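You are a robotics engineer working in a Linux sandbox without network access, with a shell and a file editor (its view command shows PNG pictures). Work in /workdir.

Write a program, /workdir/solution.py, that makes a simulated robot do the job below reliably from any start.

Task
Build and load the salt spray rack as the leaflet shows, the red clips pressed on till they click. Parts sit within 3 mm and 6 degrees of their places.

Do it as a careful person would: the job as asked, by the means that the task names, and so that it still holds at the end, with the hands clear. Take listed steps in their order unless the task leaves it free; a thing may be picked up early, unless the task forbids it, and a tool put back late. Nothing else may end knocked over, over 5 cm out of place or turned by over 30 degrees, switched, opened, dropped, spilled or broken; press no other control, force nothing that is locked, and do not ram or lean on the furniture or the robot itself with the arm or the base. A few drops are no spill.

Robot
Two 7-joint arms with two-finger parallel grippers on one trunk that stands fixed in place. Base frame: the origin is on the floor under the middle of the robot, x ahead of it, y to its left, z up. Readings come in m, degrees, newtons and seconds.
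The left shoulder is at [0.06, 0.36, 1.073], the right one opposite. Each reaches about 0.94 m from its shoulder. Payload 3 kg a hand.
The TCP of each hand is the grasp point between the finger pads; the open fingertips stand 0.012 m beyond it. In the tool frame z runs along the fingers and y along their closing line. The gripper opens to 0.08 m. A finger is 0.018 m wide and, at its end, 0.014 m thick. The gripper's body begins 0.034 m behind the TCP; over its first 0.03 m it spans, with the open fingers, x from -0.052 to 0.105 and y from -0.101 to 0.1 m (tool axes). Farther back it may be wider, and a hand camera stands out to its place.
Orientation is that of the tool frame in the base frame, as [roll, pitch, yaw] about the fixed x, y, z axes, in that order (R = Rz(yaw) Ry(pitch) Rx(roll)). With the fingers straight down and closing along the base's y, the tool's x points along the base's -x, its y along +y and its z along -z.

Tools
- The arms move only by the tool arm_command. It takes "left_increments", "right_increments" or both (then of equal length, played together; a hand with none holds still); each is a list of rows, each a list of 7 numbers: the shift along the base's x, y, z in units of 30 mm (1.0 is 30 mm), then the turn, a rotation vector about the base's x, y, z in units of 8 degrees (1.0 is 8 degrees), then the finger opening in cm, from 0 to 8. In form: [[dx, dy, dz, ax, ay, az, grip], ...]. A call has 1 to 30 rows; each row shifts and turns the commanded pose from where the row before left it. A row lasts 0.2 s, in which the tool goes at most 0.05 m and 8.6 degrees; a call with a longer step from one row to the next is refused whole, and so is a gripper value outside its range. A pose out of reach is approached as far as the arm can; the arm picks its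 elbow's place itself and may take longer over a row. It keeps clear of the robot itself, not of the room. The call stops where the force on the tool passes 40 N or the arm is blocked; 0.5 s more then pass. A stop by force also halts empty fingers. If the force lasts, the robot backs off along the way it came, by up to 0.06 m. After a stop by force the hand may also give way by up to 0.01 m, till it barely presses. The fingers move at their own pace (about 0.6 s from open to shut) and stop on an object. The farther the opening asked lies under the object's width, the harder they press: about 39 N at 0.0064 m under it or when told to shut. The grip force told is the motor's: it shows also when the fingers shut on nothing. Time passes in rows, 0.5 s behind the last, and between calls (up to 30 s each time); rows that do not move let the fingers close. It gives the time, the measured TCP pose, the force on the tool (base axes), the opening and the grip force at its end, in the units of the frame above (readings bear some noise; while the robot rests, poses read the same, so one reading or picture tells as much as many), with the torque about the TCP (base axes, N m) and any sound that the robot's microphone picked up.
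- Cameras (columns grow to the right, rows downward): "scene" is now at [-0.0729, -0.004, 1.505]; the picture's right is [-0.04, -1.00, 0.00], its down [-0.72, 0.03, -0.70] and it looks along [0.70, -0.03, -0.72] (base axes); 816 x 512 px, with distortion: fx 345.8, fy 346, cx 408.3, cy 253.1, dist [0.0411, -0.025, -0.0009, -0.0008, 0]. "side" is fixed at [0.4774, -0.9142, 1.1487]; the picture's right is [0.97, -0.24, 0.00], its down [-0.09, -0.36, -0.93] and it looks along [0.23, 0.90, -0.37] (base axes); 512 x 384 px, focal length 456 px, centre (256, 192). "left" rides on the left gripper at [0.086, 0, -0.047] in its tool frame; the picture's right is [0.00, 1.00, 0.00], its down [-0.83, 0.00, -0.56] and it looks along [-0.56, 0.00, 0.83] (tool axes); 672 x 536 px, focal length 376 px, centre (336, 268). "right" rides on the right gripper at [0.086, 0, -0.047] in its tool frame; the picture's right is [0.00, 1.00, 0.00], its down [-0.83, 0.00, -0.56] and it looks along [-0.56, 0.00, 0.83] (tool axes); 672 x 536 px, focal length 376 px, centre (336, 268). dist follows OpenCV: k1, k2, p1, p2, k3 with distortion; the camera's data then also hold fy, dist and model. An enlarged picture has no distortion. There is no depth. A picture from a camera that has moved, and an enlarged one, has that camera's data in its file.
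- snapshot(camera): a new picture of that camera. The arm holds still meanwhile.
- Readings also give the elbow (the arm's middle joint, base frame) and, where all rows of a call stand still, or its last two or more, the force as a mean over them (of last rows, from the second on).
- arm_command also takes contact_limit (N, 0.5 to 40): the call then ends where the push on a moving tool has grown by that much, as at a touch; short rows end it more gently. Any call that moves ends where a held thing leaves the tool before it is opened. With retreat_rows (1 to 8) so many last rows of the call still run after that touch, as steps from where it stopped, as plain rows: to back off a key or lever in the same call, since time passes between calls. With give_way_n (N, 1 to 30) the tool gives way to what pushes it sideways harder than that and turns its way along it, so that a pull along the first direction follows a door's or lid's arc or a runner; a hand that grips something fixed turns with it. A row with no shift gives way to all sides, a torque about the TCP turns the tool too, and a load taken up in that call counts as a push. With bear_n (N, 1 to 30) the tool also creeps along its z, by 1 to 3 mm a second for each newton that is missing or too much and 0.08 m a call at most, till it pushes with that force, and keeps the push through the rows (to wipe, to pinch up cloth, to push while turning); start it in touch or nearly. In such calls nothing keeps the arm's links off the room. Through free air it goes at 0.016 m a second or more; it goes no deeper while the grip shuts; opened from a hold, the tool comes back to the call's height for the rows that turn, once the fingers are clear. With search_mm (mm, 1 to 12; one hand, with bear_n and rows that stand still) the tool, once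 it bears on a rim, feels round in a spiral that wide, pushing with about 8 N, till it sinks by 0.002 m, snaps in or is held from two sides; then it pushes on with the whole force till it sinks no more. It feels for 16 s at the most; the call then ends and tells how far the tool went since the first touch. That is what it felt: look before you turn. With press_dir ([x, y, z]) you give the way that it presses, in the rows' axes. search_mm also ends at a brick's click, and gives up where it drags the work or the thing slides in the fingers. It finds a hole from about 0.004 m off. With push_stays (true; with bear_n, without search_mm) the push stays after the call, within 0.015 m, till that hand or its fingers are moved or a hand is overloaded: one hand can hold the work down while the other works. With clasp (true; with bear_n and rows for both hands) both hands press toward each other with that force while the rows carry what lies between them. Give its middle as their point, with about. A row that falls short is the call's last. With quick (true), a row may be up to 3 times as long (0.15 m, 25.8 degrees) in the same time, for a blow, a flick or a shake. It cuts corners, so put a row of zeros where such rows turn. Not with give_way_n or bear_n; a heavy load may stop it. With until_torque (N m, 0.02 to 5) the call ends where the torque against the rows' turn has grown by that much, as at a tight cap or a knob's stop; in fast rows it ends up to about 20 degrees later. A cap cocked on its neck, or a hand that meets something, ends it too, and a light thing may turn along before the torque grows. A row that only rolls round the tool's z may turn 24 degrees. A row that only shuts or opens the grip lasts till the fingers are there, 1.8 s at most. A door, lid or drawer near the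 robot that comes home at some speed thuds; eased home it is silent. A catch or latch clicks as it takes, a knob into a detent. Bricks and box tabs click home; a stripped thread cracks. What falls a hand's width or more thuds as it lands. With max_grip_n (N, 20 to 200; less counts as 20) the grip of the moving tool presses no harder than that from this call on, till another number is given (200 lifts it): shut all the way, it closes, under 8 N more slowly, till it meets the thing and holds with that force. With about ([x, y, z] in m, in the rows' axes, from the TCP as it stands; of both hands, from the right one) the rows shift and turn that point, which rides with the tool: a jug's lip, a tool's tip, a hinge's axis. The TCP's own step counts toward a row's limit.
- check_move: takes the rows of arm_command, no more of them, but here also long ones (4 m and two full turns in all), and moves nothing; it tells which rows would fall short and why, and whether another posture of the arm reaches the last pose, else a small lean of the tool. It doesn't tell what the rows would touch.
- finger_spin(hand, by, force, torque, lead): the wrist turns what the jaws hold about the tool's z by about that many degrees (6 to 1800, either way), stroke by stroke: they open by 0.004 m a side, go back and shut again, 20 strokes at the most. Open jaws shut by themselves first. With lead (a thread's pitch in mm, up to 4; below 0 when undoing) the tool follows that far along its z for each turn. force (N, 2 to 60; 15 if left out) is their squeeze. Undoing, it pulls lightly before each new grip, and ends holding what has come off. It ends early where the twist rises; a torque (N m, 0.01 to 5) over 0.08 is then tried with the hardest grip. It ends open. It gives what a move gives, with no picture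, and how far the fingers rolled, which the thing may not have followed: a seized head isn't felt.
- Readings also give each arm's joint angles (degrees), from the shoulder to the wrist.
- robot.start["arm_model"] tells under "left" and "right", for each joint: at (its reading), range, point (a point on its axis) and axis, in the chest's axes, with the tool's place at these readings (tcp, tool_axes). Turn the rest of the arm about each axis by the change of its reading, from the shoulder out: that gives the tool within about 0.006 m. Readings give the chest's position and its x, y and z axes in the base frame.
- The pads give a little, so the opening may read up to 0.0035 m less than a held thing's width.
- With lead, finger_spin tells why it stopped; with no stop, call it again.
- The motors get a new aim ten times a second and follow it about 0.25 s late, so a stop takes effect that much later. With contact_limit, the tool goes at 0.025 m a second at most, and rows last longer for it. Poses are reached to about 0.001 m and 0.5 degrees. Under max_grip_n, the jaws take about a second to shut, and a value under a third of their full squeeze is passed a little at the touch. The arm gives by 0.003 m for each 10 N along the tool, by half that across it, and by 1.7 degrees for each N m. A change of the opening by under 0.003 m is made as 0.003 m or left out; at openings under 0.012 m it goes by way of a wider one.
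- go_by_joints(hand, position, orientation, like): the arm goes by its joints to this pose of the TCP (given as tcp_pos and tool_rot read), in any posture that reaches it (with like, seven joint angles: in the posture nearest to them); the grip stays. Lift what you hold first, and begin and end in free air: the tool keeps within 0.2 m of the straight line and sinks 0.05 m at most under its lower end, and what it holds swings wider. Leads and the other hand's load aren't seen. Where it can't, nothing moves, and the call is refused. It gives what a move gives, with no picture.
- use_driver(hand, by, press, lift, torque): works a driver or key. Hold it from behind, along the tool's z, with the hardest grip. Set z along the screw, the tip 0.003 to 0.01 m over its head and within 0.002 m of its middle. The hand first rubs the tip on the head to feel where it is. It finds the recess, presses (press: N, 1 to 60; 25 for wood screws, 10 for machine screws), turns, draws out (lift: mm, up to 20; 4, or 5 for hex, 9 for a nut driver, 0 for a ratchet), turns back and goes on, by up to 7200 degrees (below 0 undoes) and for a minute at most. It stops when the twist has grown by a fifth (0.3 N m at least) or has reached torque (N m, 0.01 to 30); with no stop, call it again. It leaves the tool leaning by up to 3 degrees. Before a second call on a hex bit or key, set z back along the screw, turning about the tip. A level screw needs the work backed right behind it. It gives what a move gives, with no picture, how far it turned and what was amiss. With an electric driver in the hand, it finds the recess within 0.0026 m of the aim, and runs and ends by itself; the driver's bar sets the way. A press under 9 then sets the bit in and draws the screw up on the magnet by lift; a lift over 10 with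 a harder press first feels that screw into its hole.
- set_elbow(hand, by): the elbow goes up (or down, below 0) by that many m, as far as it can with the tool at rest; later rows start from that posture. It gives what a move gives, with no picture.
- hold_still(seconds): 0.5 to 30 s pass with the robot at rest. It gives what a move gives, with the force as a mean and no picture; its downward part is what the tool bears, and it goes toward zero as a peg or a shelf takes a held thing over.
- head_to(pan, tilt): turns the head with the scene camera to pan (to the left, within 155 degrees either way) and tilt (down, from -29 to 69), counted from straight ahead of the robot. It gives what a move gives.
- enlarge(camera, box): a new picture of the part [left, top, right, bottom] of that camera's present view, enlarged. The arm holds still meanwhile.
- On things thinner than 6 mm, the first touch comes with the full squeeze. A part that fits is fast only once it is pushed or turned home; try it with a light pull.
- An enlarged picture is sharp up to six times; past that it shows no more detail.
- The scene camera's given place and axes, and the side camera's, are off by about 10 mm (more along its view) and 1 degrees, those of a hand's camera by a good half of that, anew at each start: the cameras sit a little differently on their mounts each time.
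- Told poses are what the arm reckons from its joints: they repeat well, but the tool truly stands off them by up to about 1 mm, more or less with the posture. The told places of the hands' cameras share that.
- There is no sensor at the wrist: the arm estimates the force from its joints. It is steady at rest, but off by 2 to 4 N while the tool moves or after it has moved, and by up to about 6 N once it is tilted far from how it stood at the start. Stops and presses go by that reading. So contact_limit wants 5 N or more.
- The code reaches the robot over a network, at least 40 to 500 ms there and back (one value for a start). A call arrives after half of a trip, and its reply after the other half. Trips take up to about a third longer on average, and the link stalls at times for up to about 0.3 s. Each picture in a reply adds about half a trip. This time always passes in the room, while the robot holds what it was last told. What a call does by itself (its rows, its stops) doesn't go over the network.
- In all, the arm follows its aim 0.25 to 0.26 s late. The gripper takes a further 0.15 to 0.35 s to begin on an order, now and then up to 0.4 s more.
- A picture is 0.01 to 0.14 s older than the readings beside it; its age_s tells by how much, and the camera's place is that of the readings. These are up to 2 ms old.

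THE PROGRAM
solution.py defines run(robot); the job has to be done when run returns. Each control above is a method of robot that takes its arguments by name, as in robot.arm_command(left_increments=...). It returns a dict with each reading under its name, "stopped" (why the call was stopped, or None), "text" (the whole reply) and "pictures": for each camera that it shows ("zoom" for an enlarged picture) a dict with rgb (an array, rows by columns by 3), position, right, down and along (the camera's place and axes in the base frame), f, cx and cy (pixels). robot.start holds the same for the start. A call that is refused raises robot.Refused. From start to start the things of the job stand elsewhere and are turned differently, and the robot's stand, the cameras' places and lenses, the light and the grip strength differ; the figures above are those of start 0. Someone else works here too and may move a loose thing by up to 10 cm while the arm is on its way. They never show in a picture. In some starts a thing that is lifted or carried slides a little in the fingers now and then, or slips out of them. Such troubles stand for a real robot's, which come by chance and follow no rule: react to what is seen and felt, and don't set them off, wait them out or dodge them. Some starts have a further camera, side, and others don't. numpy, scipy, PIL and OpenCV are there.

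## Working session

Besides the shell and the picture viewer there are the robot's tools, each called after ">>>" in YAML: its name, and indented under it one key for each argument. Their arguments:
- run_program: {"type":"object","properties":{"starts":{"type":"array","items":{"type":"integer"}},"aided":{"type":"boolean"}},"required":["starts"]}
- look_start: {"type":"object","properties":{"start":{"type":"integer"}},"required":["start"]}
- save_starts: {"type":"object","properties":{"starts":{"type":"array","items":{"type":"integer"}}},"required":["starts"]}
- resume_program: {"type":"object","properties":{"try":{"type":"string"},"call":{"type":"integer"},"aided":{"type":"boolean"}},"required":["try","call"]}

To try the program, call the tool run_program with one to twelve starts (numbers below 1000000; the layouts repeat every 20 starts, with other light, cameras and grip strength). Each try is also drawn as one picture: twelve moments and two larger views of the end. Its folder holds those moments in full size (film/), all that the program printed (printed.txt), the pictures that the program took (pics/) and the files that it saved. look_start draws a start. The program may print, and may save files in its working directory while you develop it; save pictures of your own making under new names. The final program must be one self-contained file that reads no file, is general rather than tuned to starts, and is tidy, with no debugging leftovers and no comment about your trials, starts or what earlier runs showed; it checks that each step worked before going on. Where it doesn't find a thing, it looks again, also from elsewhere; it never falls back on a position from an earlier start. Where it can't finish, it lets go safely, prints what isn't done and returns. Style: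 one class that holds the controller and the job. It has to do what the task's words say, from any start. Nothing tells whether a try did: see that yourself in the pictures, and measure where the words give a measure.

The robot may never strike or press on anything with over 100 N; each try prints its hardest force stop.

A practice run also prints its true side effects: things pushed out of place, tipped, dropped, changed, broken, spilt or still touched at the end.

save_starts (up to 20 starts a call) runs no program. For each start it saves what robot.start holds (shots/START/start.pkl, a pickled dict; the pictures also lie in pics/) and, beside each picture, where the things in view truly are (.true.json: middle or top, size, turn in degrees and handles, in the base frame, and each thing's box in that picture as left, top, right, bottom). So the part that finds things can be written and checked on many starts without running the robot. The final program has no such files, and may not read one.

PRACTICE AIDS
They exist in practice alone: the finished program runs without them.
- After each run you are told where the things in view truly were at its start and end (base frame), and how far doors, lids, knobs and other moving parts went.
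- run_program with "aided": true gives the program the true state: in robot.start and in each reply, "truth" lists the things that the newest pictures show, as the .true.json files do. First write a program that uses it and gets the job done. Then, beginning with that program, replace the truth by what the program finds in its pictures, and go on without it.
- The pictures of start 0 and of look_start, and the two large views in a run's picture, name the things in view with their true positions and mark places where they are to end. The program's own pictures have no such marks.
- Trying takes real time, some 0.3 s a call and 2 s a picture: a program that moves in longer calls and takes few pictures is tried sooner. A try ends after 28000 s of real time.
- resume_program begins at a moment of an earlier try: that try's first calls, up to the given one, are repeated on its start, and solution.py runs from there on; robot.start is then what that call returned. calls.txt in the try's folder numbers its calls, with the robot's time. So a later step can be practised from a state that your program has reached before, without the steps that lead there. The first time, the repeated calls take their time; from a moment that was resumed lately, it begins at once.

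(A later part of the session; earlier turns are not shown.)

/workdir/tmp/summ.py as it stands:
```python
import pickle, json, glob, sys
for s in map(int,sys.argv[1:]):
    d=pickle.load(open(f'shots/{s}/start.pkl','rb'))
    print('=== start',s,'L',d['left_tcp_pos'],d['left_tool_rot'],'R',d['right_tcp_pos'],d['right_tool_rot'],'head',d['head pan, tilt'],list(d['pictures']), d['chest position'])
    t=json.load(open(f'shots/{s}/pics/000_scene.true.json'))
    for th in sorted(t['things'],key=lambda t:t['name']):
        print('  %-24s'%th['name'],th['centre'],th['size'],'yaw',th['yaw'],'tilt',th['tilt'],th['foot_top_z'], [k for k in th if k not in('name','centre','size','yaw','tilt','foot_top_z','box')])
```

View /workdir/tmp/m0.png

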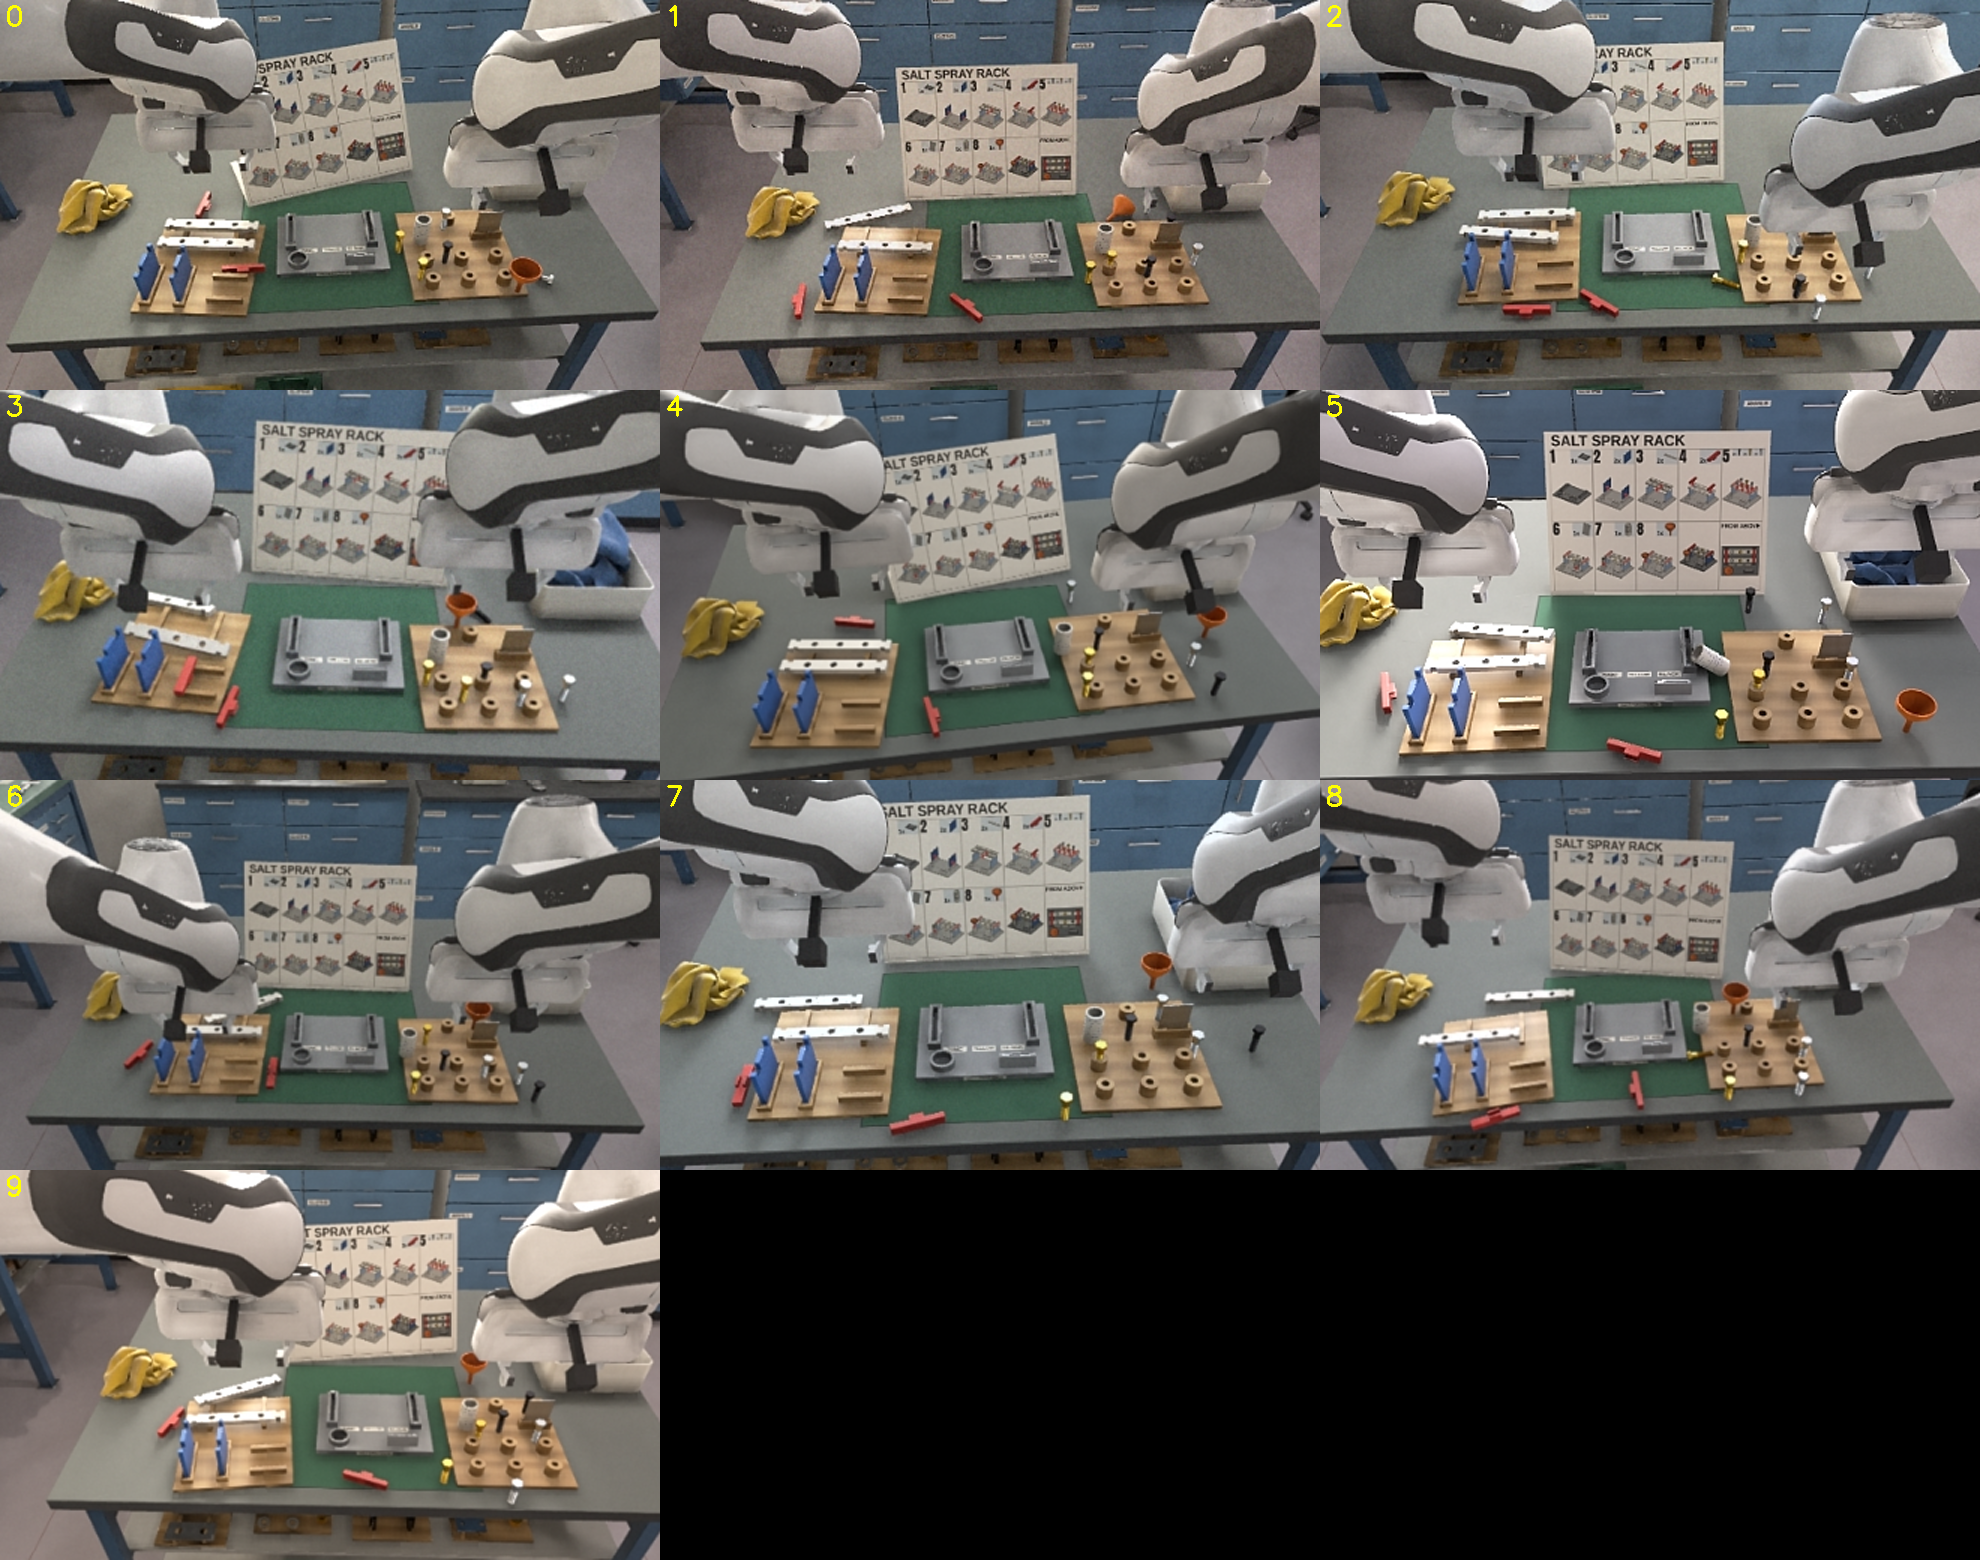

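View /workdir/tmp/m1.png

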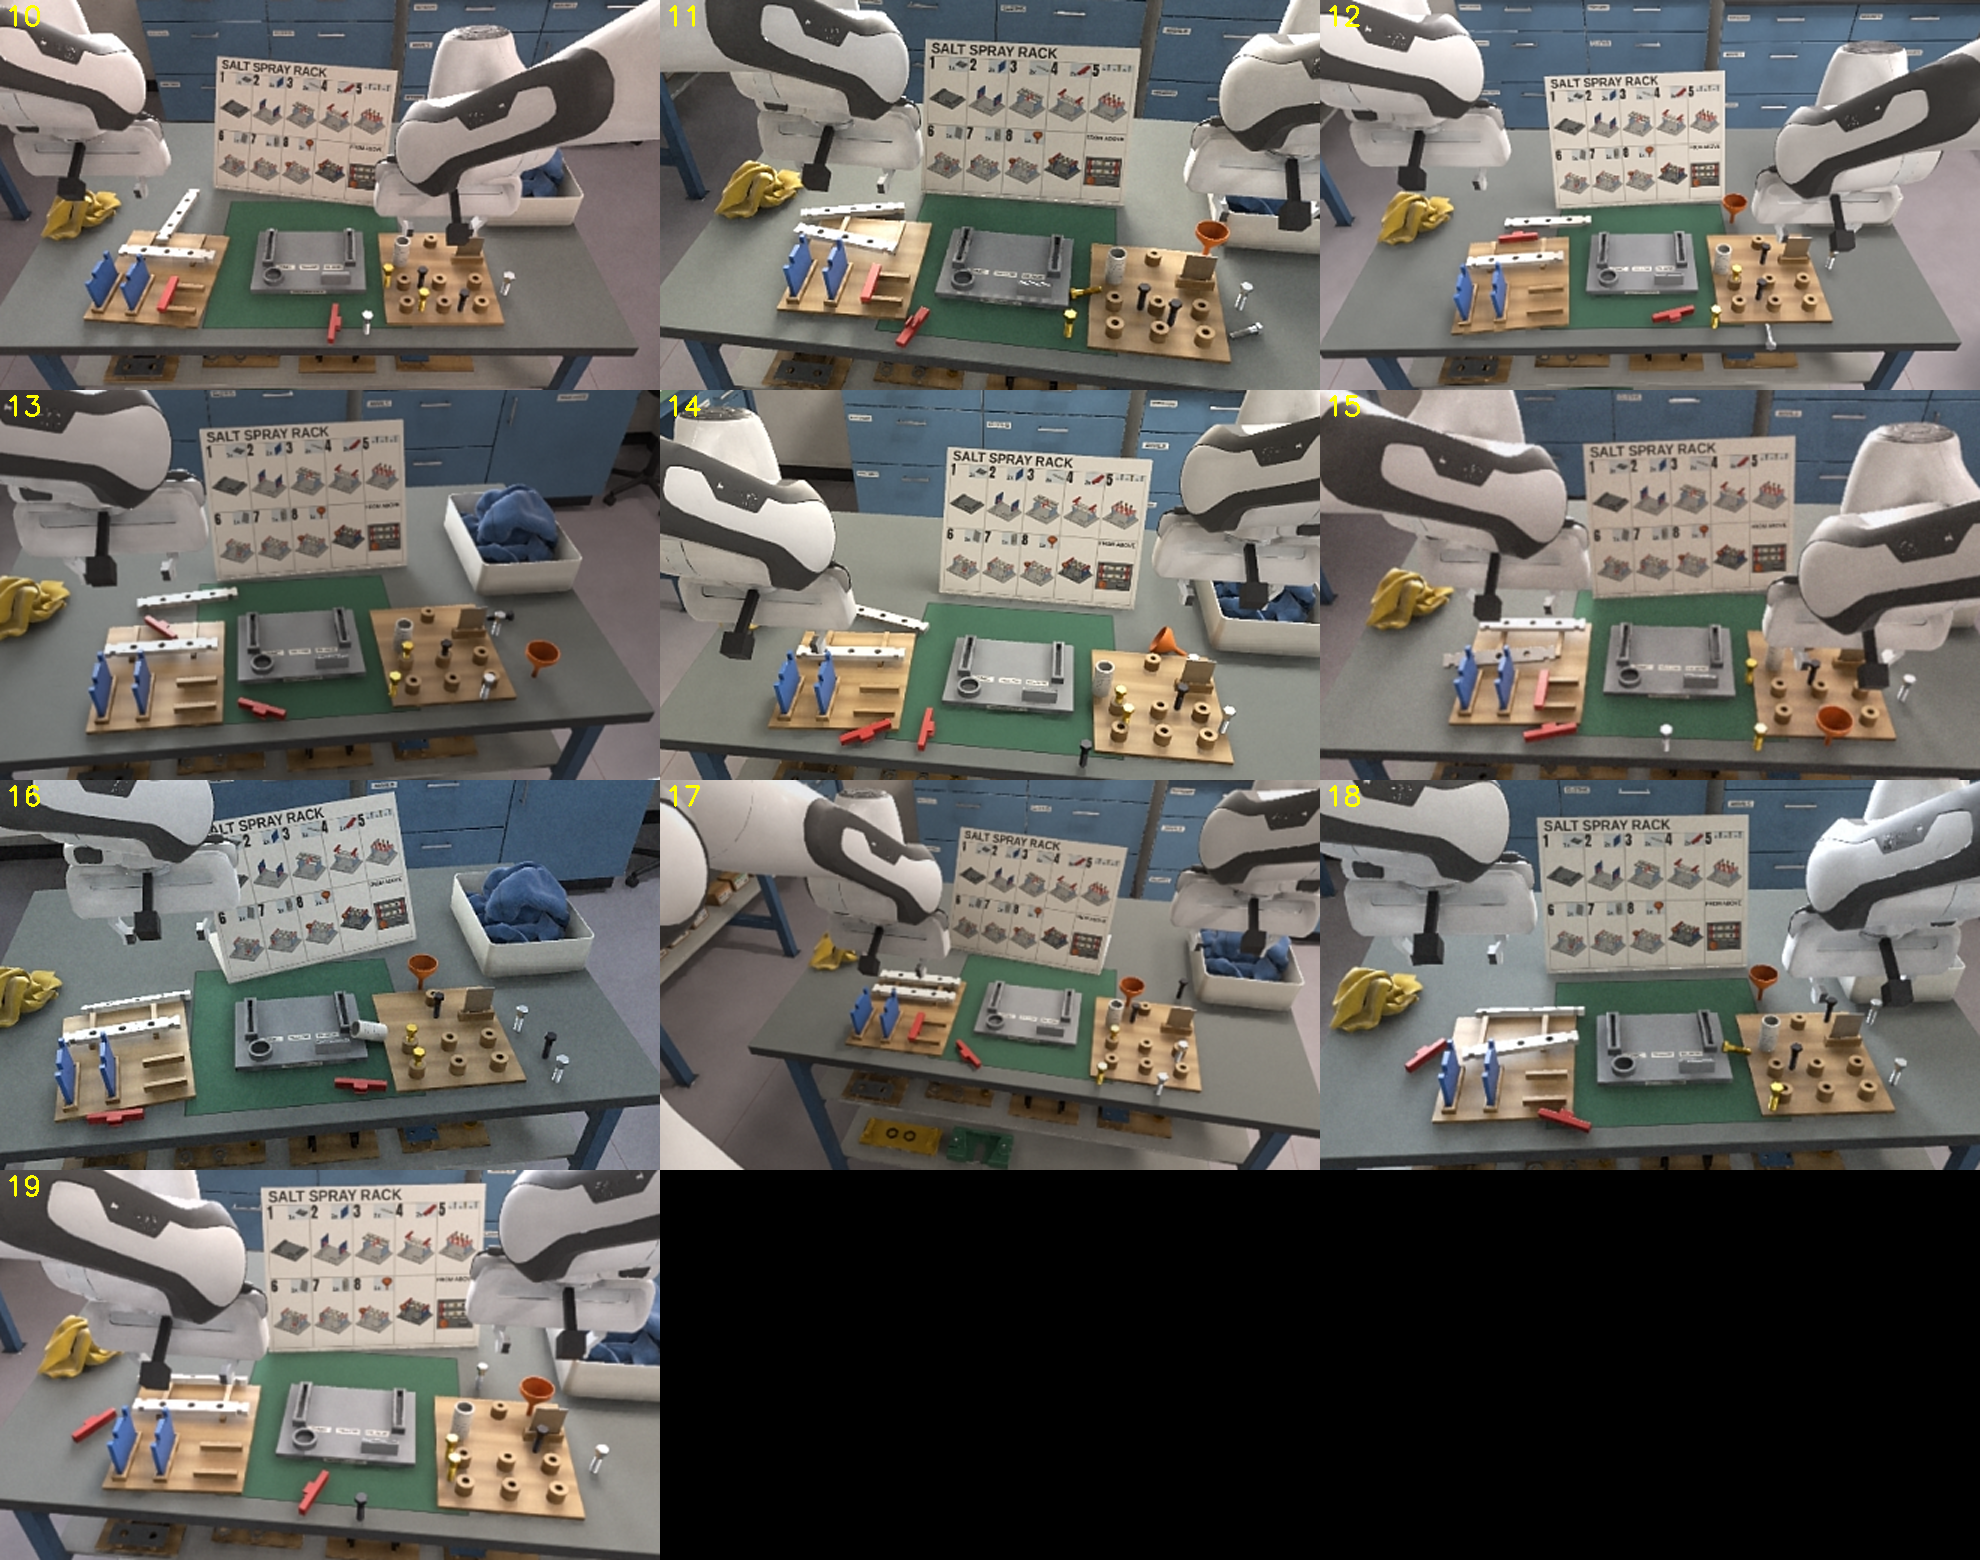

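```bash
cd /workdir; python3 tmp/summ.py 11 12 13 14 15 16 17 18 19 | sed -e 's/\[0.018, 0.021, 0.052\]//; s/\[0.016, 0.086, 0.02\]//; s/\[0.2, 0.026, 0.012\]//; s/\[0.008, 0.09, 0.075\]//; s/ \[\]//; s/  */ /g' | cut -c1-150
```

```text
=== start 11 L [0.6086, 0.2937, 1.0356] [180.0, 0.0, -179.9] R [0.6061, -0.2311, 1.0382] [-180.0, 0.0, -180.0] head [7.9, 42.3] ['scene', 'right', 'le
 fog collector [0.785, -0.09, 0.778] [0.032, 0.032, 0.06] yaw -90.0 tilt 0 [0.748, 0.808]
 fog funnel [0.868, -0.255, 0.779] [0.056, 0.056, 0.063] yaw 1.0 tilt 0 [0.748, 0.811]
 hanger bar [0.807, 0.405, 0.764] yaw 81.0 tilt 0 [0.758, 0.77]
 hanger bar [0.908, 0.423, 0.752] yaw 109.0 tilt 8 [0.74, 0.764]
 locking clip [0.696, 0.324, 0.763] yaw -88.0 tilt 0 [0.753, 0.773]
 locking clip [0.624, 0.235, 0.75] yaw -106.0 tilt 180 [0.74, 0.76]
 oxide sample bolt [0.716, -0.134, 0.774] yaw -1.0 tilt 0 [0.748, 0.8]
 oxide sample bolt [0.685, -0.181, 0.774] yaw -125.0 tilt 0 [0.748, 0.8]
 passivated sample bolt [0.645, -0.018, 0.766] yaw 18.0 tilt 0 [0.74, 0.792]
 passivated sample bolt [0.74, -0.043, 0.753] yaw -162.0 tilt 99 [0.735, 0.77]
 rack cheek [0.696, 0.449, 0.785] yaw -88.0 tilt 0 [0.748, 0.823]
 rack cheek [0.699, 0.384, 0.785] yaw -88.0 tilt 0 [0.748, 0.823]
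 reference panel [0.785, -0.228, 0.783] [0.05, 0.002, 0.07] yaw -90.0 tilt 0 [0.748, 0.818]
 specimen board [0.75, -0.16, 0.756] [0.22, 0.26, 0.032] yaw -90.0 tilt 0 [0.74, 0.772]
 zinc sample bolt [0.686, -0.3, 0.748] yaw -65.0 tilt 86 [0.737, 0.758]
 zinc sample bolt [0.749, -0.301, 0.766] yaw 95.0 tilt 0 [0.74, 0.792]
=== start 12 L [0.5806, 0.2886, 1.0667] [180.0, 0.0, 180.0] R [0.5432, -0.2661, 0.9891] [179.9, 0.0, 179.9] head [-1.6, 44.5] ['scene', 'right', 'left
 fog collector [0.714, -0.169, 0.778] [0.032, 0.032, 0.06] yaw 61.0 tilt 0 [0.748, 0.808]
 fog funnel [0.887, -0.217, 0.771] [0.056, 0.056, 0.063] yaw 42.0 tilt 0 [0.74, 0.803]
 hanger bar [0.734, 0.269, 0.764] yaw -85.0 tilt 0 [0.758, 0.77]
 hanger bar [0.884, 0.221, 0.746] yaw 93.0 tilt 0 [0.74, 0.752]
 locking clip [0.82, 0.279, 0.756] yaw 8.0 tilt 90 [0.748, 0.764]
 locking clip [0.586, -0.062, 0.748] yaw 17.0 tilt 90 [0.74, 0.756]
 oxide sample bolt [0.732, -0.261, 0.774] yaw 99.0 tilt 0 [0.748, 0.8]
 oxide sample bolt [0.628, -0.234, 0.774] yaw 136.0 tilt 0 [0.748, 0.8]
 passivated sample bolt [0.564, -0.138, 0.766] yaw -20.0 tilt 0 [0.74, 0.792]
 passivated sample bolt [0.665, -0.19, 0.774] yaw -90.0 tilt 0 [0.748, 0.8]
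 rack cheek [0.617, 0.343, 0.785] yaw -85.0 tilt 0 [0.748, 0.823]
 rack cheek [0.623, 0.279, 0.785] yaw -85.0 tilt 0 [0.748, 0.823]
 reference panel [0.735, -0.328, 0.783] [0.05, 0.002, 0.07] yaw -90.0 tilt 0 [0.748, 0.818]
 specimen board [0.7, -0.26, 0.756] [0.22, 0.26, 0.032] yaw -90.0 tilt 0 [0.74, 0.772]
 zinc sample bolt [0.535, -0.239, 0.746] yaw -93.0 tilt 90 [0.733, 0.759]
 zinc sample bolt [0.725, -0.405, 0.766] yaw -54.0 tilt 0 [0.74, 0.792]
=== start 13 L [0.525, 0.1654, 1.0832] [-180.0, 0.1, 179.9] R [0.326, -0.6856, 0.9961] [180.0, 0.1, 180.0] head [-6.9, 44.8] ['scene', 'right', 'left'
 fog collector [0.712, -0.242, 0.778] [0.032, 0.032, 0.06] yaw -145.0 tilt 0 [0.748, 0.808]
 fog funnel [0.624, -0.471, 0.771] [0.056, 0.056, 0.063] yaw -130.0 tilt 0 [0.74, 0.803]
 frame board [0.692, 0.201, 0.751] [0.22, 0.26, 0.022] yaw -90.0 tilt 0 [0.74, 0.762]
 hanger bar [0.737, 0.201, 0.764] yaw -90.0 tilt 0 [0.758, 0.77]
 hanger bar [0.902, 0.166, 0.746] yaw 96.0 tilt 0 [0.74, 0.752]
 locking clip [0.803, 0.207, 0.756] yaw 131.0 tilt 90 [0.748, 0.764]
 locking clip [0.58, 0.027, 0.748] yaw -26.0 tilt 90 [0.74, 0.756]
 oxide sample bolt [0.665, -0.31, 0.774] yaw -90.0 tilt 0 [0.748, 0.8]
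 oxide sample bolt [0.785, -0.458, 0.748] yaw -3.0 tilt 86 [0.732, 0.763]
 passivated sample bolt [0.592, -0.203, 0.774] yaw 129.0 tilt 0 [0.748, 0.8]
 passivated sample bolt [0.665, -0.24, 0.774] yaw -90.0 tilt 0 [0.748, 0.8]
 rack cheek [0.627, 0.286, 0.785] yaw -90.0 tilt 0 [0.748, 0.823]
 rack cheek [0.627, 0.221, 0.785] yaw -90.0 tilt 0 [0.748, 0.823]
 reference panel [0.735, -0.378, 0.783] [0.05, 0.002, 0.07] yaw -90.0 tilt 0 [0.748, 0.818]
 zinc sample bolt [0.573, -0.36, 0.774] yaw -17.0 tilt 0 [0.748, 0.8]
 zinc sample bolt [0.741, -0.435, 0.766] yaw 126.0 tilt 0 [0.74, 0.792]
=== start 14 L [0.5255, 0.3314, 1.0106] [180.0, 0.1, -179.9] R [0.646, -0.2334, 1.0408] [179.9, 0.1, 179.9] head [6.4, 42.1] ['scene', 'right', 'left'
 fog collector [0.761, -0.114, 0.778] [0.032, 0.032, 0.06] yaw 2.0 tilt 0 [0.748, 0.808]
 fog funnel [0.893, -0.252, 0.757] [0.056, 0.056, 0.063] yaw 176.0 tilt 67 [0.71, 0.804]
 hanger bar [0.794, 0.351, 0.764] yaw -85.0 tilt 0 [0.758, 0.77]
 hanger bar [0.935, 0.327, 0.746] yaw 75.0 tilt 0 [0.74, 0.752]
 locking clip [0.608, 0.275, 0.752] yaw -175.0 tilt 78 [0.738, 0.766]
 locking clip [0.635, 0.177, 0.748] yaw 91.0 tilt 90 [0.74, 0.756]
 oxide sample bolt [0.732, -0.244, 0.774] yaw 93.0 tilt 0 [0.748, 0.8]
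 oxide sample bolt [0.593, -0.081, 0.766] yaw -93.0 tilt 0 [0.74, 0.792]
 passivated sample bolt [0.672, -0.149, 0.774] yaw -8.0 tilt 0 [0.748, 0.8]
 passivated sample bolt [0.715, -0.14, 0.774] yaw -90.0 tilt 0 [0.748, 0.8]
 rack cheek [0.677, 0.426, 0.785] yaw -85.0 tilt 0 [0.748, 0.823]
 rack cheek [0.683, 0.362, 0.785] yaw -85.0 tilt 0 [0.748, 0.823]
 reference panel [0.785, -0.278, 0.783] [0.05, 0.002, 0.07] yaw -90.0 tilt 0 [0.748, 0.818]
 specimen board [0.75, -0.21, 0.756] [0.22, 0.26, 0.032] yaw -90.0 tilt 0 [0.74, 0.772]
 zinc sample bolt [0.815, -0.273, 0.774] yaw 66.0 tilt 0 [0.748, 0.8]
 zinc sample bolt [0.685, -0.311, 0.774] yaw -16.0 tilt 0 [0.748, 0.8]
=== start 15 L [0.5395, 0.2037, 1.0326] [180.0, 0.0, 180.0] R [0.4738, -0.2075, 1.0069] [180.0, 0.0, 180.0] head [2.1, 45.2] ['scene', 'right', 'left'
 fog collector [0.735, -0.19, 0.778] [0.032, 0.032, 0.06] yaw -90.0 tilt 0 [0.748, 0.808]
 fog funnel [0.56, -0.258, 0.771] [0.056, 0.056, 0.063] yaw 63.0 tilt 0 [0.74, 0.803]
 frame board [0.709, 0.261, 0.751] [0.22, 0.26, 0.022] yaw -88.0 tilt 0 [0.74, 0.762]
 hanger bar [0.723, 0.31, 0.761] yaw -84.0 tilt 24 [0.747, 0.775]
 hanger bar [0.812, 0.264, 0.764] yaw -88.0 tilt 0 [0.758, 0.77]
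 locking clip [0.64, 0.218, 0.763] yaw -88.0 tilt 0 [0.753, 0.773]
 locking clip [0.565, 0.195, 0.748] yaw -163.0 tilt 90 [0.74, 0.756]
 oxide sample bolt [0.689, -0.249, 0.774] yaw -105.0 tilt 0 [0.748, 0.8]
 oxide sample bolt [0.768, -0.411, 0.766] yaw -106.0 tilt 0 [0.74, 0.792]
 passivated sample bolt [0.546, -0.144, 0.766] yaw 119.0 tilt 0 [0.74, 0.792]
 passivated sample bolt [0.694, -0.142, 0.766] yaw -15.0 tilt 0 [0.74, 0.792]
 rack cheek [0.641, 0.344, 0.785] yaw -88.0 tilt 0 [0.748, 0.823]
 rack cheek [0.643, 0.279, 0.785] yaw -88.0 tilt 0 [0.748, 0.823]
 reference panel [0.735, -0.328, 0.783] [0.05, 0.002, 0.07] yaw -90.0 tilt 0 [0.748, 0.818]
 zinc sample bolt [0.538, 0.003, 0.766] yaw 85.0 tilt 0 [0.74, 0.792]
 zinc sample bolt [0.664, -0.403, 0.766] yaw 37.0 tilt 0 [0.74, 0.792]
=== start 16 L [0.6428, 0.1194, 1.0608] [180.0, 0.0, 180.0] R [0.329, -0.6823, 0.9814] [-180.0, 0.0, 180.0] head [-5.6, 43.4] ['scene', 'right', 'left
 fog collector [0.752, -0.174, 0.767] [0.032, 0.032, 0.06] yaw -163.0 tilt 64 [0.737, 0.797]
 fog funnel [0.896, -0.299, 0.771] [0.056, 0.056, 0.063] yaw 50.0 tilt 0 [0.74, 0.803]
 frame board [0.763, 0.256, 0.751] [0.22, 0.26, 0.022] yaw -82.0 tilt 0 [0.74, 0.762]
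 hanger bar [0.807, 0.262, 0.764] yaw -82.0 tilt 0 [0.758, 0.77]
 hanger bar [0.904, 0.25, 0.751] yaw -82.0 tilt 23 [0.74, 0.761]
 locking clip [0.612, 0.253, 0.748] yaw 1.0 tilt 90 [0.74, 0.756]
 locking clip [0.636, -0.142, 0.748] yaw -12.0 tilt 90 [0.74, 0.756]
 oxide sample bolt [0.797, -0.307, 0.774] yaw -101.0 tilt 0 [0.748, 0.8]
 oxide sample bolt [0.677, -0.472, 0.766] yaw 180.0 tilt 0 [0.74, 0.792]
 passivated sample bolt [0.655, -0.24, 0.774] yaw -90.0 tilt 0 [0.748, 0.8]
 passivated sample bolt [0.715, -0.24, 0.774] yaw -90.0 tilt 0 [0.748, 0.8]
 rack cheek [0.687, 0.332, 0.785] yaw -82.0 tilt 0 [0.748, 0.823]
 rack cheek [0.696, 0.267, 0.785] yaw -82.0 tilt 0 [0.748, 0.823]
 reference panel [0.785, -0.378, 0.783] [0.05, 0.002, 0.07] yaw -90.0 tilt 0 [0.748, 0.818]
 zinc sample bolt [0.619, -0.47, 0.766] yaw -172.0 tilt 0 [0.74, 0.792]
 zinc sample bolt [0.751, -0.448, 0.766] yaw -45.0 tilt 0 [0.74, 0.792]
=== start 17 L [0.5838, 0.323, 0.9964] [180.0, 0.0, 180.0] R [0.6469, -0.2214, 1.0621] [179.9, -0.1, -180.0] head [10.6, 45.5] ['scene', 'right', 'lef
 fog collector [0.785, -0.09, 0.778] [0.032, 0.032, 0.06] yaw -90.0 tilt 0 [0.748, 0.808]
 fog funnel [0.859, -0.123, 0.779] [0.056, 0.056, 0.063] yaw -96.0 tilt 0 [0.748, 0.811]
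 frame board [0.745, 0.38, 0.751] [0.22, 0.26, 0.022] yaw -89.0 tilt 0 [0.74, 0.762]
 hanger bar [0.79, 0.381, 0.764] yaw -89.0 tilt 0 [0.758, 0.77]
 hanger bar [0.848, 0.382, 0.764] yaw -89.0 tilt 0 [0.758, 0.77]
 locking clip [0.676, 0.338, 0.763] yaw -89.0 tilt 0 [0.753, 0.773]
 locking clip [0.629, 0.214, 0.748] yaw -45.0 tilt 90 [0.74, 0.756]
 oxide sample bolt [0.801, -0.134, 0.774] yaw -176.0 tilt 0 [0.748, 0.8]
 oxide sample bolt [0.92, -0.244, 0.766] yaw 52.0 tilt 0 [0.74, 0.792]
 passivated sample bolt [0.609, -0.069, 0.766] yaw -144.0 tilt 0 [0.74, 0.792]
 passivated sample bolt [0.715, -0.09, 0.774] yaw -90.0 tilt 0 [0.748, 0.8]
 rack cheek [0.678, 0.464, 0.785] yaw -89.0 tilt 0 [0.748, 0.823]
 rack cheek [0.68, 0.399, 0.785] yaw -89.0 tilt 0 [0.748, 0.823]
 reference panel [0.785, -0.228, 0.783] [0.05, 0.002, 0.07] yaw -90.0 tilt 0 [0.748, 0.818]
 zinc sample bolt [0.603, -0.185, 0.766] yaw 175.0 tilt 0 [0.74, 0.792]
 zinc sample bolt [0.694, -0.226, 0.774] yaw 28.0 tilt 0 [0.748, 0.8]
=== start 18 L [0.5958, 0.175, 1.0782] [-180.0, 0.0, 179.9] R [0.5748, -0.3219, 1.0239] [-180.0, 0.0, -180.0] head [-2.8, 42.3] ['scene', 'right', 'le
 fog collector [0.785, -0.29, 0.778] [0.032, 0.032, 0.06] yaw -90.0 tilt 0 [0.748, 0.808]
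 fog funnel [0.937, -0.308, 0.771] [0.056, 0.056, 0.063] yaw 27.0 tilt 0 [0.74, 0.803]
 hanger bar [0.787, 0.147, 0.764] yaw 101.0 tilt 0 [0.758, 0.77]
 hanger bar [0.898, 0.139, 0.751] yaw 90.0 tilt 26 [0.74, 0.762]
 locking clip [0.789, 0.315, 0.748] yaw -127.0 tilt 90 [0.74, 0.756]
 locking clip [0.621, 0.065, 0.754] yaw 180.0 tilt 104 [0.74, 0.768]
 oxide sample bolt [0.725, -0.322, 0.774] yaw -29.0 tilt 0 [0.748, 0.8]
 oxide sample bolt [0.851, -0.418, 0.774] yaw 46.0 tilt 0 [0.748, 0.8]
 passivated sample bolt [0.631, -0.268, 0.774] yaw 37.0 tilt 0 [0.748, 0.8]
 passivated sample bolt [0.767, -0.232, 0.759] yaw -180.0 tilt 78 [0.74, 0.777]
 rack cheek [0.695, 0.25, 0.785] yaw -90.0 tilt 0 [0.748, 0.823]
 rack cheek [0.695, 0.185, 0.785] yaw -90.0 tilt 0 [0.748, 0.823]
 reference panel [0.785, -0.428, 0.783] [0.05, 0.002, 0.07] yaw -90.0 tilt 0 [0.748, 0.818]
 specimen board [0.75, -0.36, 0.756] [0.22, 0.26, 0.032] yaw -90.0 tilt 0 [0.74, 0.772]
 zinc sample bolt [0.852, -0.505, 0.766] yaw -22.0 tilt 0 [0.74, 0.792]
 zinc sample bolt [0.688, -0.491, 0.766] yaw -2.0 tilt 0 [0.74, 0.792]
=== start 19 L [0.5281, 0.2375, 1.0157] [180.0, 0.1, 179.9] R [0.6027, -0.1918, 1.031] [-179.9, -0.1, -179.9] head [5.4, 45.3] ['scene', 'right', 'lef
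 fog collector [0.735, -0.14, 0.778] [0.032, 0.032, 0.06] yaw -90.0 tilt 0 [0.748, 0.808]
 fog funnel [0.796, -0.264, 0.779] [0.056, 0.056, 0.063] yaw 141.0 tilt 0 [0.748, 0.811]
 hanger bar [0.734, 0.326, 0.764] yaw -87.0 tilt 0 [0.758, 0.77]
 hanger bar [0.825, 0.349, 0.751] yaw -87.0 tilt 27 [0.74, 0.762]
 locking clip [0.691, 0.49, 0.748] yaw -121.0 tilt 90 [0.74, 0.756]
 locking clip [0.578, 0.097, 0.748] yaw -110.0 tilt 90 [0.74, 0.756]
 oxide sample bolt [0.704, -0.263, 0.774] yaw -26.0 tilt 0 [0.748, 0.8]
 oxide sample bolt [0.538, 0.018, 0.766] yaw 143.0 tilt 0 [0.74, 0.792]
 passivated sample bolt [0.626, -0.12, 0.774] yaw -28.0 tilt 0 [0.748, 0.8]
 passivated sample bolt [0.669, -0.118, 0.774] yaw 14.0 tilt 0 [0.748, 0.8]
 rack cheek [0.619, 0.404, 0.785] yaw -87.0 tilt 0 [0.748, 0.823]
 rack cheek [0.623, 0.339, 0.785] yaw -87.0 tilt 0 [0.748, 0.823]
 reference panel [0.735, -0.278, 0.783] [0.05, 0.002, 0.07] yaw -90.0 tilt 0 [0.748, 0.818]
 specimen board [0.7, -0.21, 0.756] [0.22, 0.26, 0.032] yaw -90.0 tilt 0 [0.74, 0.772]
 zinc sample bolt [0.87, -0.182, 0.766] yaw 1.0 tilt 0 [0.74, 0.792]
 zinc sample bolt [0.676, -0.353, 0.766] yaw 56.0 tilt 0 [0.74, 0.792]
```

```bash
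cd /workdir; cat > solution.py <<'E'
import numpy as np, cv2, pickle
def run(robot):
    def save(n,r,k):
        cv2.imwrite(n+'.png', r['pictures'][k]['rgb'][...,::-1])
    print(robot.start.keys())
    print(robot.start.get('truth'))
    r=robot.enlarge(camera='scene',box=[345,105,475,205])
    print(r['text']); print({k:(v if k!='rgb' else v.shape) for k,v in r['pictures']['zoom'].items()})
    save('leaf',r,'zoom')
    r=robot.enlarge(camera='scene',box=[345,110,410,160]); save('leaf1',r,'zoom')
    r=robot.enlarge(camera='scene',box=[410,110,475,160]); save('leaf2',r,'zoom')
    r=robot.arm_command(left_increments=[[0,0,0.5,0,0,0,8]])
    print(r.keys()); print(r['text']); print(r['pictures'].keys())
E
```

```text
(no output)
```

>>> run_program:
  starts: [1]
  aided: true

```text
start 1: the program ran to its end; ended at 2 s after 4 calls; force stops 0; side effects: none; picture: runs/002_start1/film.png
truly, at the start (base frame, m): rack cheek middle [0.695, 0.272, 0.785], turned -95.0 degrees; hanger bar middle [0.797, 0.178, 0.764], turned -95.0 degrees; rack cheek middle [0.689, 0.207, 0.785], turned -95.0 degrees; hanger bar middle [0.927, 0.231, 0.746], turned 109.0 degrees; zinc sample bolt middle [0.919, -0.424, 0.766], turned 91.0 degrees; zinc sample bolt middle [0.727, -0.469, 0.774], turned -15.0 degrees; passivated sample bolt middle [0.693, -0.244, 0.766], turned 44.0 degrees; passivated sample bolt middle [0.715, -0.29, 0.774], turned -90.0 degrees; oxide sample bolt middle [0.696, -0.365, 0.774], turned 5.0 degrees; oxide sample bolt middle [0.827, -0.443, 0.774], turned 20.0 degrees; fog collector middle [0.785, -0.29, 0.778], turned -90.0 degrees; fog funnel middle [0.905, -0.347, 0.757], turned -20.0 degrees; reference panel middle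 [0.785, -0.428, 0.783], turned -90.0 degrees; locking clip middle [0.659, 0.337, 0.748], turned -85.0 degrees; locking clip middle [0.629, 0.004, 0.748], turned 132.0 degrees; specimen board middle [0.75, -0.36, 0.756], turned -90.0 degrees
truly, at the end (base frame, m): rack cheek middle [0.695, 0.272, 0.785], turned -95.0 degrees; hanger bar middle [0.797, 0.178, 0.764], turned -95.0 degrees; rack cheek middle [0.689, 0.207, 0.785], turned -95.0 degrees; hanger bar middle [0.927, 0.231, 0.746], turned 109.0 degrees; zinc sample bolt middle [0.919, -0.424, 0.766], turned 91.0 degrees; zinc sample bolt middle [0.727, -0.469, 0.774], turned -15.0 degrees; passivated sample bolt middle [0.693, -0.244, 0.766], turned 44.0 degrees; passivated sample bolt middle [0.715, -0.29, 0.774], turned -90.0 degrees; oxide sample bolt middle [0.696, -0.365, 0.774], turned 5.0 degrees; oxide sample bolt middle [0.827, -0.443, 0.774], turned 20.0 degrees; fog collector middle [0.785, -0.29, 0.778], turned -90.0 degrees; fog funnel middle [0.905, -0.347, 0.757], turned -20.0 degrees; reference panel middle [0.785, -0.428, 0.783], turned -90.0 degrees; locking clip middle [0.659, 0.337, 0.748], turned -85.0 degrees; locking clip middle [0.629, 0.004, 0.748], turned 132.0 degrees; specimen board middle [0.75, -0.36, 0.756], turned -90.0 degrees
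': [0.018, 0.021, 0.052], 'yaw': 20.0, 'tilt': 0, 'foot_top_z': [0.748, 0.8]}, {'name': 'fog collector', 'centre': [0.785, -0.29, 0.778], 'size': [0.032, 0.032, 0.06], 'yaw': -90.0, 'tilt': 0, 'foot_top_z': [0.748, 0.808]}, {'name': 'fog funnel', 'centre': [0.905, -0.347, 0.757], 'size': [0.056, 0.056, 0.063], 'yaw': -20.0, 'tilt': 67, 'foot_top_z': [0.713, 0.8]}, {'name': 'reference panel', 'centre': [0.785, -0.428, 0.783], 'size': [0.05, 0.002, 0.07], 'yaw': -90.0, 'tilt': 0, 'foot_top_z': [0.748, 0.818]}, {'name': 'locking clip', 'centre': [0.659, 0.337, 0.748], 'size': [0.016, 0.086, 0.02], 'yaw': -85.0, 'tilt': 90, 'foot_top_z': [0.74, 0.756]}, {'name': 'locking clip', 'centre': [0.629, 0.004, 0.748], 'size': [0.016, 0.086, 0.02], 'yaw': 132.0, 'tilt': 90, 'foot_top_z': [0.74, 0.756]}, {'name': 'specimen board', 'centre': [0.75, -0.36, 0.756], 'size': [0.22, 0.26, 0.032], 'yaw': -90.0, 'tilt': 0, 'foot_top_z': [0.74, 0.772]}]
5.15 times; it has an f, cx and cy of its own
{'position': array([-0.0701, -0.0027,  1.5097]), 'right': array([-0.0288, -0.9996,  0.    ]), 'down': array([-0.6814,  0.0196, -0.7317]), 'along': array([ 0.7314, -0.0211, -0.6817]), 'f': 1826.8, 'cx': 398.9, 'cy': 756.8, 'age_s': 0.047, 'rgb': (510, 816, 3)}
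dict_keys(['stopped', 'text', 'time', 'left_tcp_pos', 'left_tool_rot', 'left_wrist_force', 'left_torque', 'left_opening', 'left_grasp_force', 'left_joint angles', 'left_elbow', 'right_tcp_pos', 'right_tool_rot', 'right_wrist_force', 'right_torque', 'right_opening', 'right_grasp_force', 'right_joint angles', 'right_elbow', "left joints allow a turn about the tool's z of", 'chest position', 'chest axes', 'head pan, tilt', 'truth', 'pictures'])
time: 1.6
left_tcp_pos: [0.6248, 0.2161, 1.0889]
left_tool_rot: [180.0, -0.1, 179.9]
left_wrist_force: [-2.2, -0.4, 0.9]
left_torque: [0.14, -0.23, -0.09]
left_opening: 0.08
left_grasp_force: 0.0
left_joint angles: [8.7, 5.4, 5.8, 109.1, -0.5, 65.7, 14.6]
left_elbow: [0.169, 0.3352, 1.3802]
right_tcp_pos: [0.5914, -0.3366, 1.0198]
right_tool_rot: [-180.0, 0.0, -180.0]
right_wrist_force: [-0.1, 0.0, -0.3]
right_torque: [0.05, -0.05, 0.01]
right_opening: 0.08
right_grasp_force: 0.1
right_joint angles: [3.4, 0.6, -0.9, 125.8, 0.0, 53.6, 2.6]
right_elbow: [0.1462, -0.3561, 1.388]
left joints allow a turn about the tool's z of: [220.0, -100.0]
chest position: [0.0001, -0.0001, 1.0731]
chest axes: [[1.0, 0.0, -0.0001], [0.0, 1.0, 0.0], [0.0001, 0.0, 1.0]]
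head pan, tilt: [-1.7, 43.0]
dict_keys([])
```

```bash
cd /workdir; ls -R runs | head -50; cat runs/002_start1/calls.txt; tail -c 2500 runs/002_start1/printed.txt | head -20 | cut -c1-300
```

```text
runs:
002_start1

runs/002_start1:
calls.txt
film
film.png
leaf.png
leaf1.png
leaf2.png
pics
printed.txt
solution.py

runs/002_start1/film:
00_0s.png
01_0s.png
02_0s.png
03_0s.png
04_0s.png
05_0s.png
06_2s.png
07_2s.png
08_2s.png
09_2s.png
10_2s.png
11_2s.png

runs/002_start1/pics:
000_left.json
000_left.png
000_right.json
000_right.png
000_scene.json
000_scene.png
000_side.json
000_side.png
001_zoom.json
001_zoom.png
002_zoom.json
002_zoom.png
003_zoom.json
003_zoom.png
1 0.1 s enlarge
2 0.4 s enlarge
3 0.7 s enlarge
4 1.6 s arm_command
': [0.018, 0.021, 0.052], 'yaw': 20.0, 'tilt': 0, 'foot_top_z': [0.748, 0.8]}, {'name': 'fog collector', 'centre': [0.785, -0.29, 0.778], 'size': [0.032, 0.032, 0.06], 'yaw': -90.0, 'tilt': 0, 'foot_top_z': [0.748, 0.808]}, {'name': 'fog funnel', 'centre': [0.905, -0.347, 0.757], 'size': [0.056, 0.0
5.15 times; it has an f, cx and cy of its own
{'position': array([-0.0701, -0.0027,  1.5097]), 'right': array([-0.0288, -0.9996,  0.    ]), 'down': array([-0.6814,  0.0196, -0.7317]), 'along': array([ 0.7314, -0.0211, -0.6817]), 'f': 1826.8, 'cx': 398.9, 'cy': 756.8, 'age_s': 0.047, 'rgb': (510, 816, 3)}
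dict_keys(['stopped', 'text', 'time', 'left_tcp_pos', 'left_tool_rot', 'left_wrist_force', 'left_torque', 'left_opening', 'left_grasp_force', 'left_joint angles', 'left_elbow', 'right_tcp_pos', 'right_tool_rot', 'right_wrist_force', 'right_torque', 'right_opening', 'right_grasp_force', 'right_joint 
time: 1.6
left_tcp_pos: [0.6248, 0.2161, 1.0889]
left_tool_rot: [180.0, -0.1, 179.9]
left_wrist_force: [-2.2, -0.4, 0.9]
left_torque: [0.14, -0.23, -0.09]
left_opening: 0.08
left_grasp_force: 0.0
left_joint angles: [8.7, 5.4, 5.8, 109.1, -0.5, 65.7, 14.6]
left_elbow: [0.169, 0.3352, 1.3802]
right_tcp_pos: [0.5914, -0.3366, 1.0198]
right_tool_rot: [-180.0, 0.0, -180.0]
right_wrist_force: [-0.1, 0.0, -0.3]
right_torque: [0.05, -0.05, 0.01]
right_opening: 0.08
right_grasp_force: 0.1
right_joint angles: [3.4, 0.6, -0.9, 125.8, 0.0, 53.6, 2.6]
```

View /workdir/runs/002_start1/leaf.png

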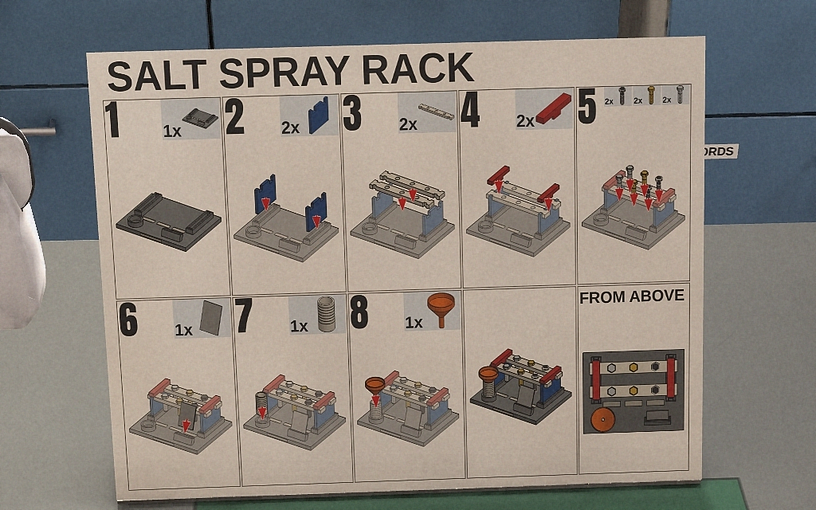

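```bash
cd /workdir; mkdir -p dev; cat > dev/lib0.py <<'E'
import numpy as np, cv2, pickle, json
from scipy.spatial.transform import Rotation as Rot
def rpy(r): return Rot.from_euler('xyz', r, degrees=True).as_matrix()
def down(yaw=0, pitch=0):
    """tool down, camera on robot side for yaw 0; pitch>0 swings the fingers towards the camera side"""
    return Rot.from_euler('z',yaw,degrees=True).as_matrix() @ Rot.from_euler('y',pitch,degrees=True).as_matrix() @ np.diag([-1.,1,-1])
class R:
    def __init__(s, robot):
        s.r=robot; s.last=robot.start; s.grip={h:robot.start[h+'_opening']*100 for h in('left','right')}
        s.n=0
    def pose(s,h): return np.array(s.last[h+'_tcp_pos']), rpy(s.last[h+'_tool_rot'])
    def move(s,h,p,Rm=None,grip=None,step=0.04,**kw):
        p0,R0=s.pose(h)
        if Rm is None: Rm=R0
        if grip is not None: s.grip[h]=min(8,grip)
        d=np.array(p)-p0; rv=Rot.from_matrix(Rm@R0.T).as_rotvec(degrees=True)
        n=int(max(1,np.ceil(np.linalg.norm(d)/step),np.ceil(np.linalg.norm(rv)/8)))
        rows=[list(d/n/0.03)+list(rv/n/8)+[min(8,s.grip[h])]]*n
        for i in range(0,n,30):
            s.last=s.r.arm_command(**{h+'_increments':rows[i:i+30]},**kw)
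            if s.last['stopped']: print('STOP',s.last['stopped']); break
        return s.last
    def save(s,name,r,k):
        p=r['pictures'][k]
        cv2.imwrite(name+'.png',p['rgb'][...,::-1])
        json.dump({**{a:(b.tolist() if hasattr(b,'tolist') else b) for a,b in p.items() if a!='rgb'},'truth':r.get('truth'),'read':{a:b for a,b in r.items() if 'tcp' in a or 'rot' in a or 'open' in a}},open(name+'.json','w'))
    def snap(s,h,name):
        r=s.r.snapshot(camera=h); s.save(name,r,h); return r['pictures'][h]
    def zoom(s,h,box,name):
        r=s.r.enlarge(camera=h,box=[int(b) for b in box]); s.save(name,r,'zoom'); return r['pictures']['zoom']
    def campose(s,target,dist,yaw,pitch):
        Rm=down(yaw,pitch); along=Rm@np.array([-0.562,0,0.827])
        c=np.array(target)-dist*along
        return c-Rm@np.array([0.086,0,-0.047]),Rm
    def look(s,h,target,dist,yaw,pitch,name,z=None):
        p,Rm=s.campose(target,dist,yaw,pitch); s.move(h,p,Rm)
        print(name,np.round(p,3),s.last[h+'_tcp_pos'],s.last[h+'_tool_rot'],s.last[h+'_joint angles'])
        if z: return s.zoom(h,[336-336/z,268-268/z,336+336/z,268+268/z],name)
        return s.snap(h,name)
E
cat dev/lib0.py > solution.py; cat >> solution.py <<'E'
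def run(robot):
    s=R(robot)
    # start 1
    s.move('right',[0.5,-0.45,1.05])
    s.move('left',[0.6,0.1,1.05])
    s.look('left',[1.0,-0.09,0.87],0.42,0,-25,'leafA')
    for i in range(3):
        for j in range(2):
            s.zoom('left',[150+125*i,140+120*j,150+125*i+150,140+120*j+120],f'leafz{i}{j}')
    s.look('left',[0.76,-0.085,0.75],0.3,0,34,'base_top')
    s.zoom('left',[168,134,504,402],'base_topz')
    s.look('left',[0.76,-0.085,0.75],0.25,0,0,'base_a',1.3)
    s.look('left',[0.76,-0.085,0.75],0.25,-70,0,'base_b',1.3)
    s.look('left',[0.76,-0.085,0.75],0.3,-40,-20,'base_c',1.5)
    s.move('left',[0.6,0.2,1.05],down())
    s.look('left',[0.69,0.24,0.78],0.22,0,34,'cheek_top',1.5)
    s.look('left',[0.69,0.24,0.78],0.25,-80,-15,'cheek_a',2)
    s.look('left',[0.69,0.24,0.78],0.25,0,-15,'cheek_b',2)
    s.look('left',[0.797,0.178,0.764],0.25,0,34,'bar_top',2)
    s.look('left',[0.927,0.231,0.746],0.25,0,0,'bar_a',2)
    s.look('left',[0.659,0.337,0.748],0.22,0,34,'clip_top',3)
    s.look('left',[0.659,0.337,0.748],0.22,-80,0,'clip_a',3)
    s.move('left',[0.6,0.1,1.05],down())
    s.look('left',[0.629,0.004,0.748],0.2,0,34,'clip2_top',3)
    s.look('left',[0.629,0.004,0.748],0.2,-48,0,'clip2_a',3)
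    s.look('left',[0.629,0.004,0.748],0.2,42,0,'clip2_b',3)
    s.move('left',[0.6,0.3,1.05],down())
    s.look('right',[0.77,-0.36,0.76],0.3,0,34,'spec_top')
    s.look('right',[0.77,-0.36,0.76],0.3,0,0,'spec_a',1.3)
    s.look('right',[0.905,-0.347,0.757],0.25,0,10,'funnel_a',3)
    s.look('right',[0.785,-0.29,0.778],0.22,0,-5,'coll_a',3)
    s.look('right',[0.693,-0.244,0.766],0.22,0,-15,'bolt_a',4)
    s.look('right',[0.785,-0.428,0.783],0.22,60,-5,'panel_a',3)
E
```

```text
(no output)
```

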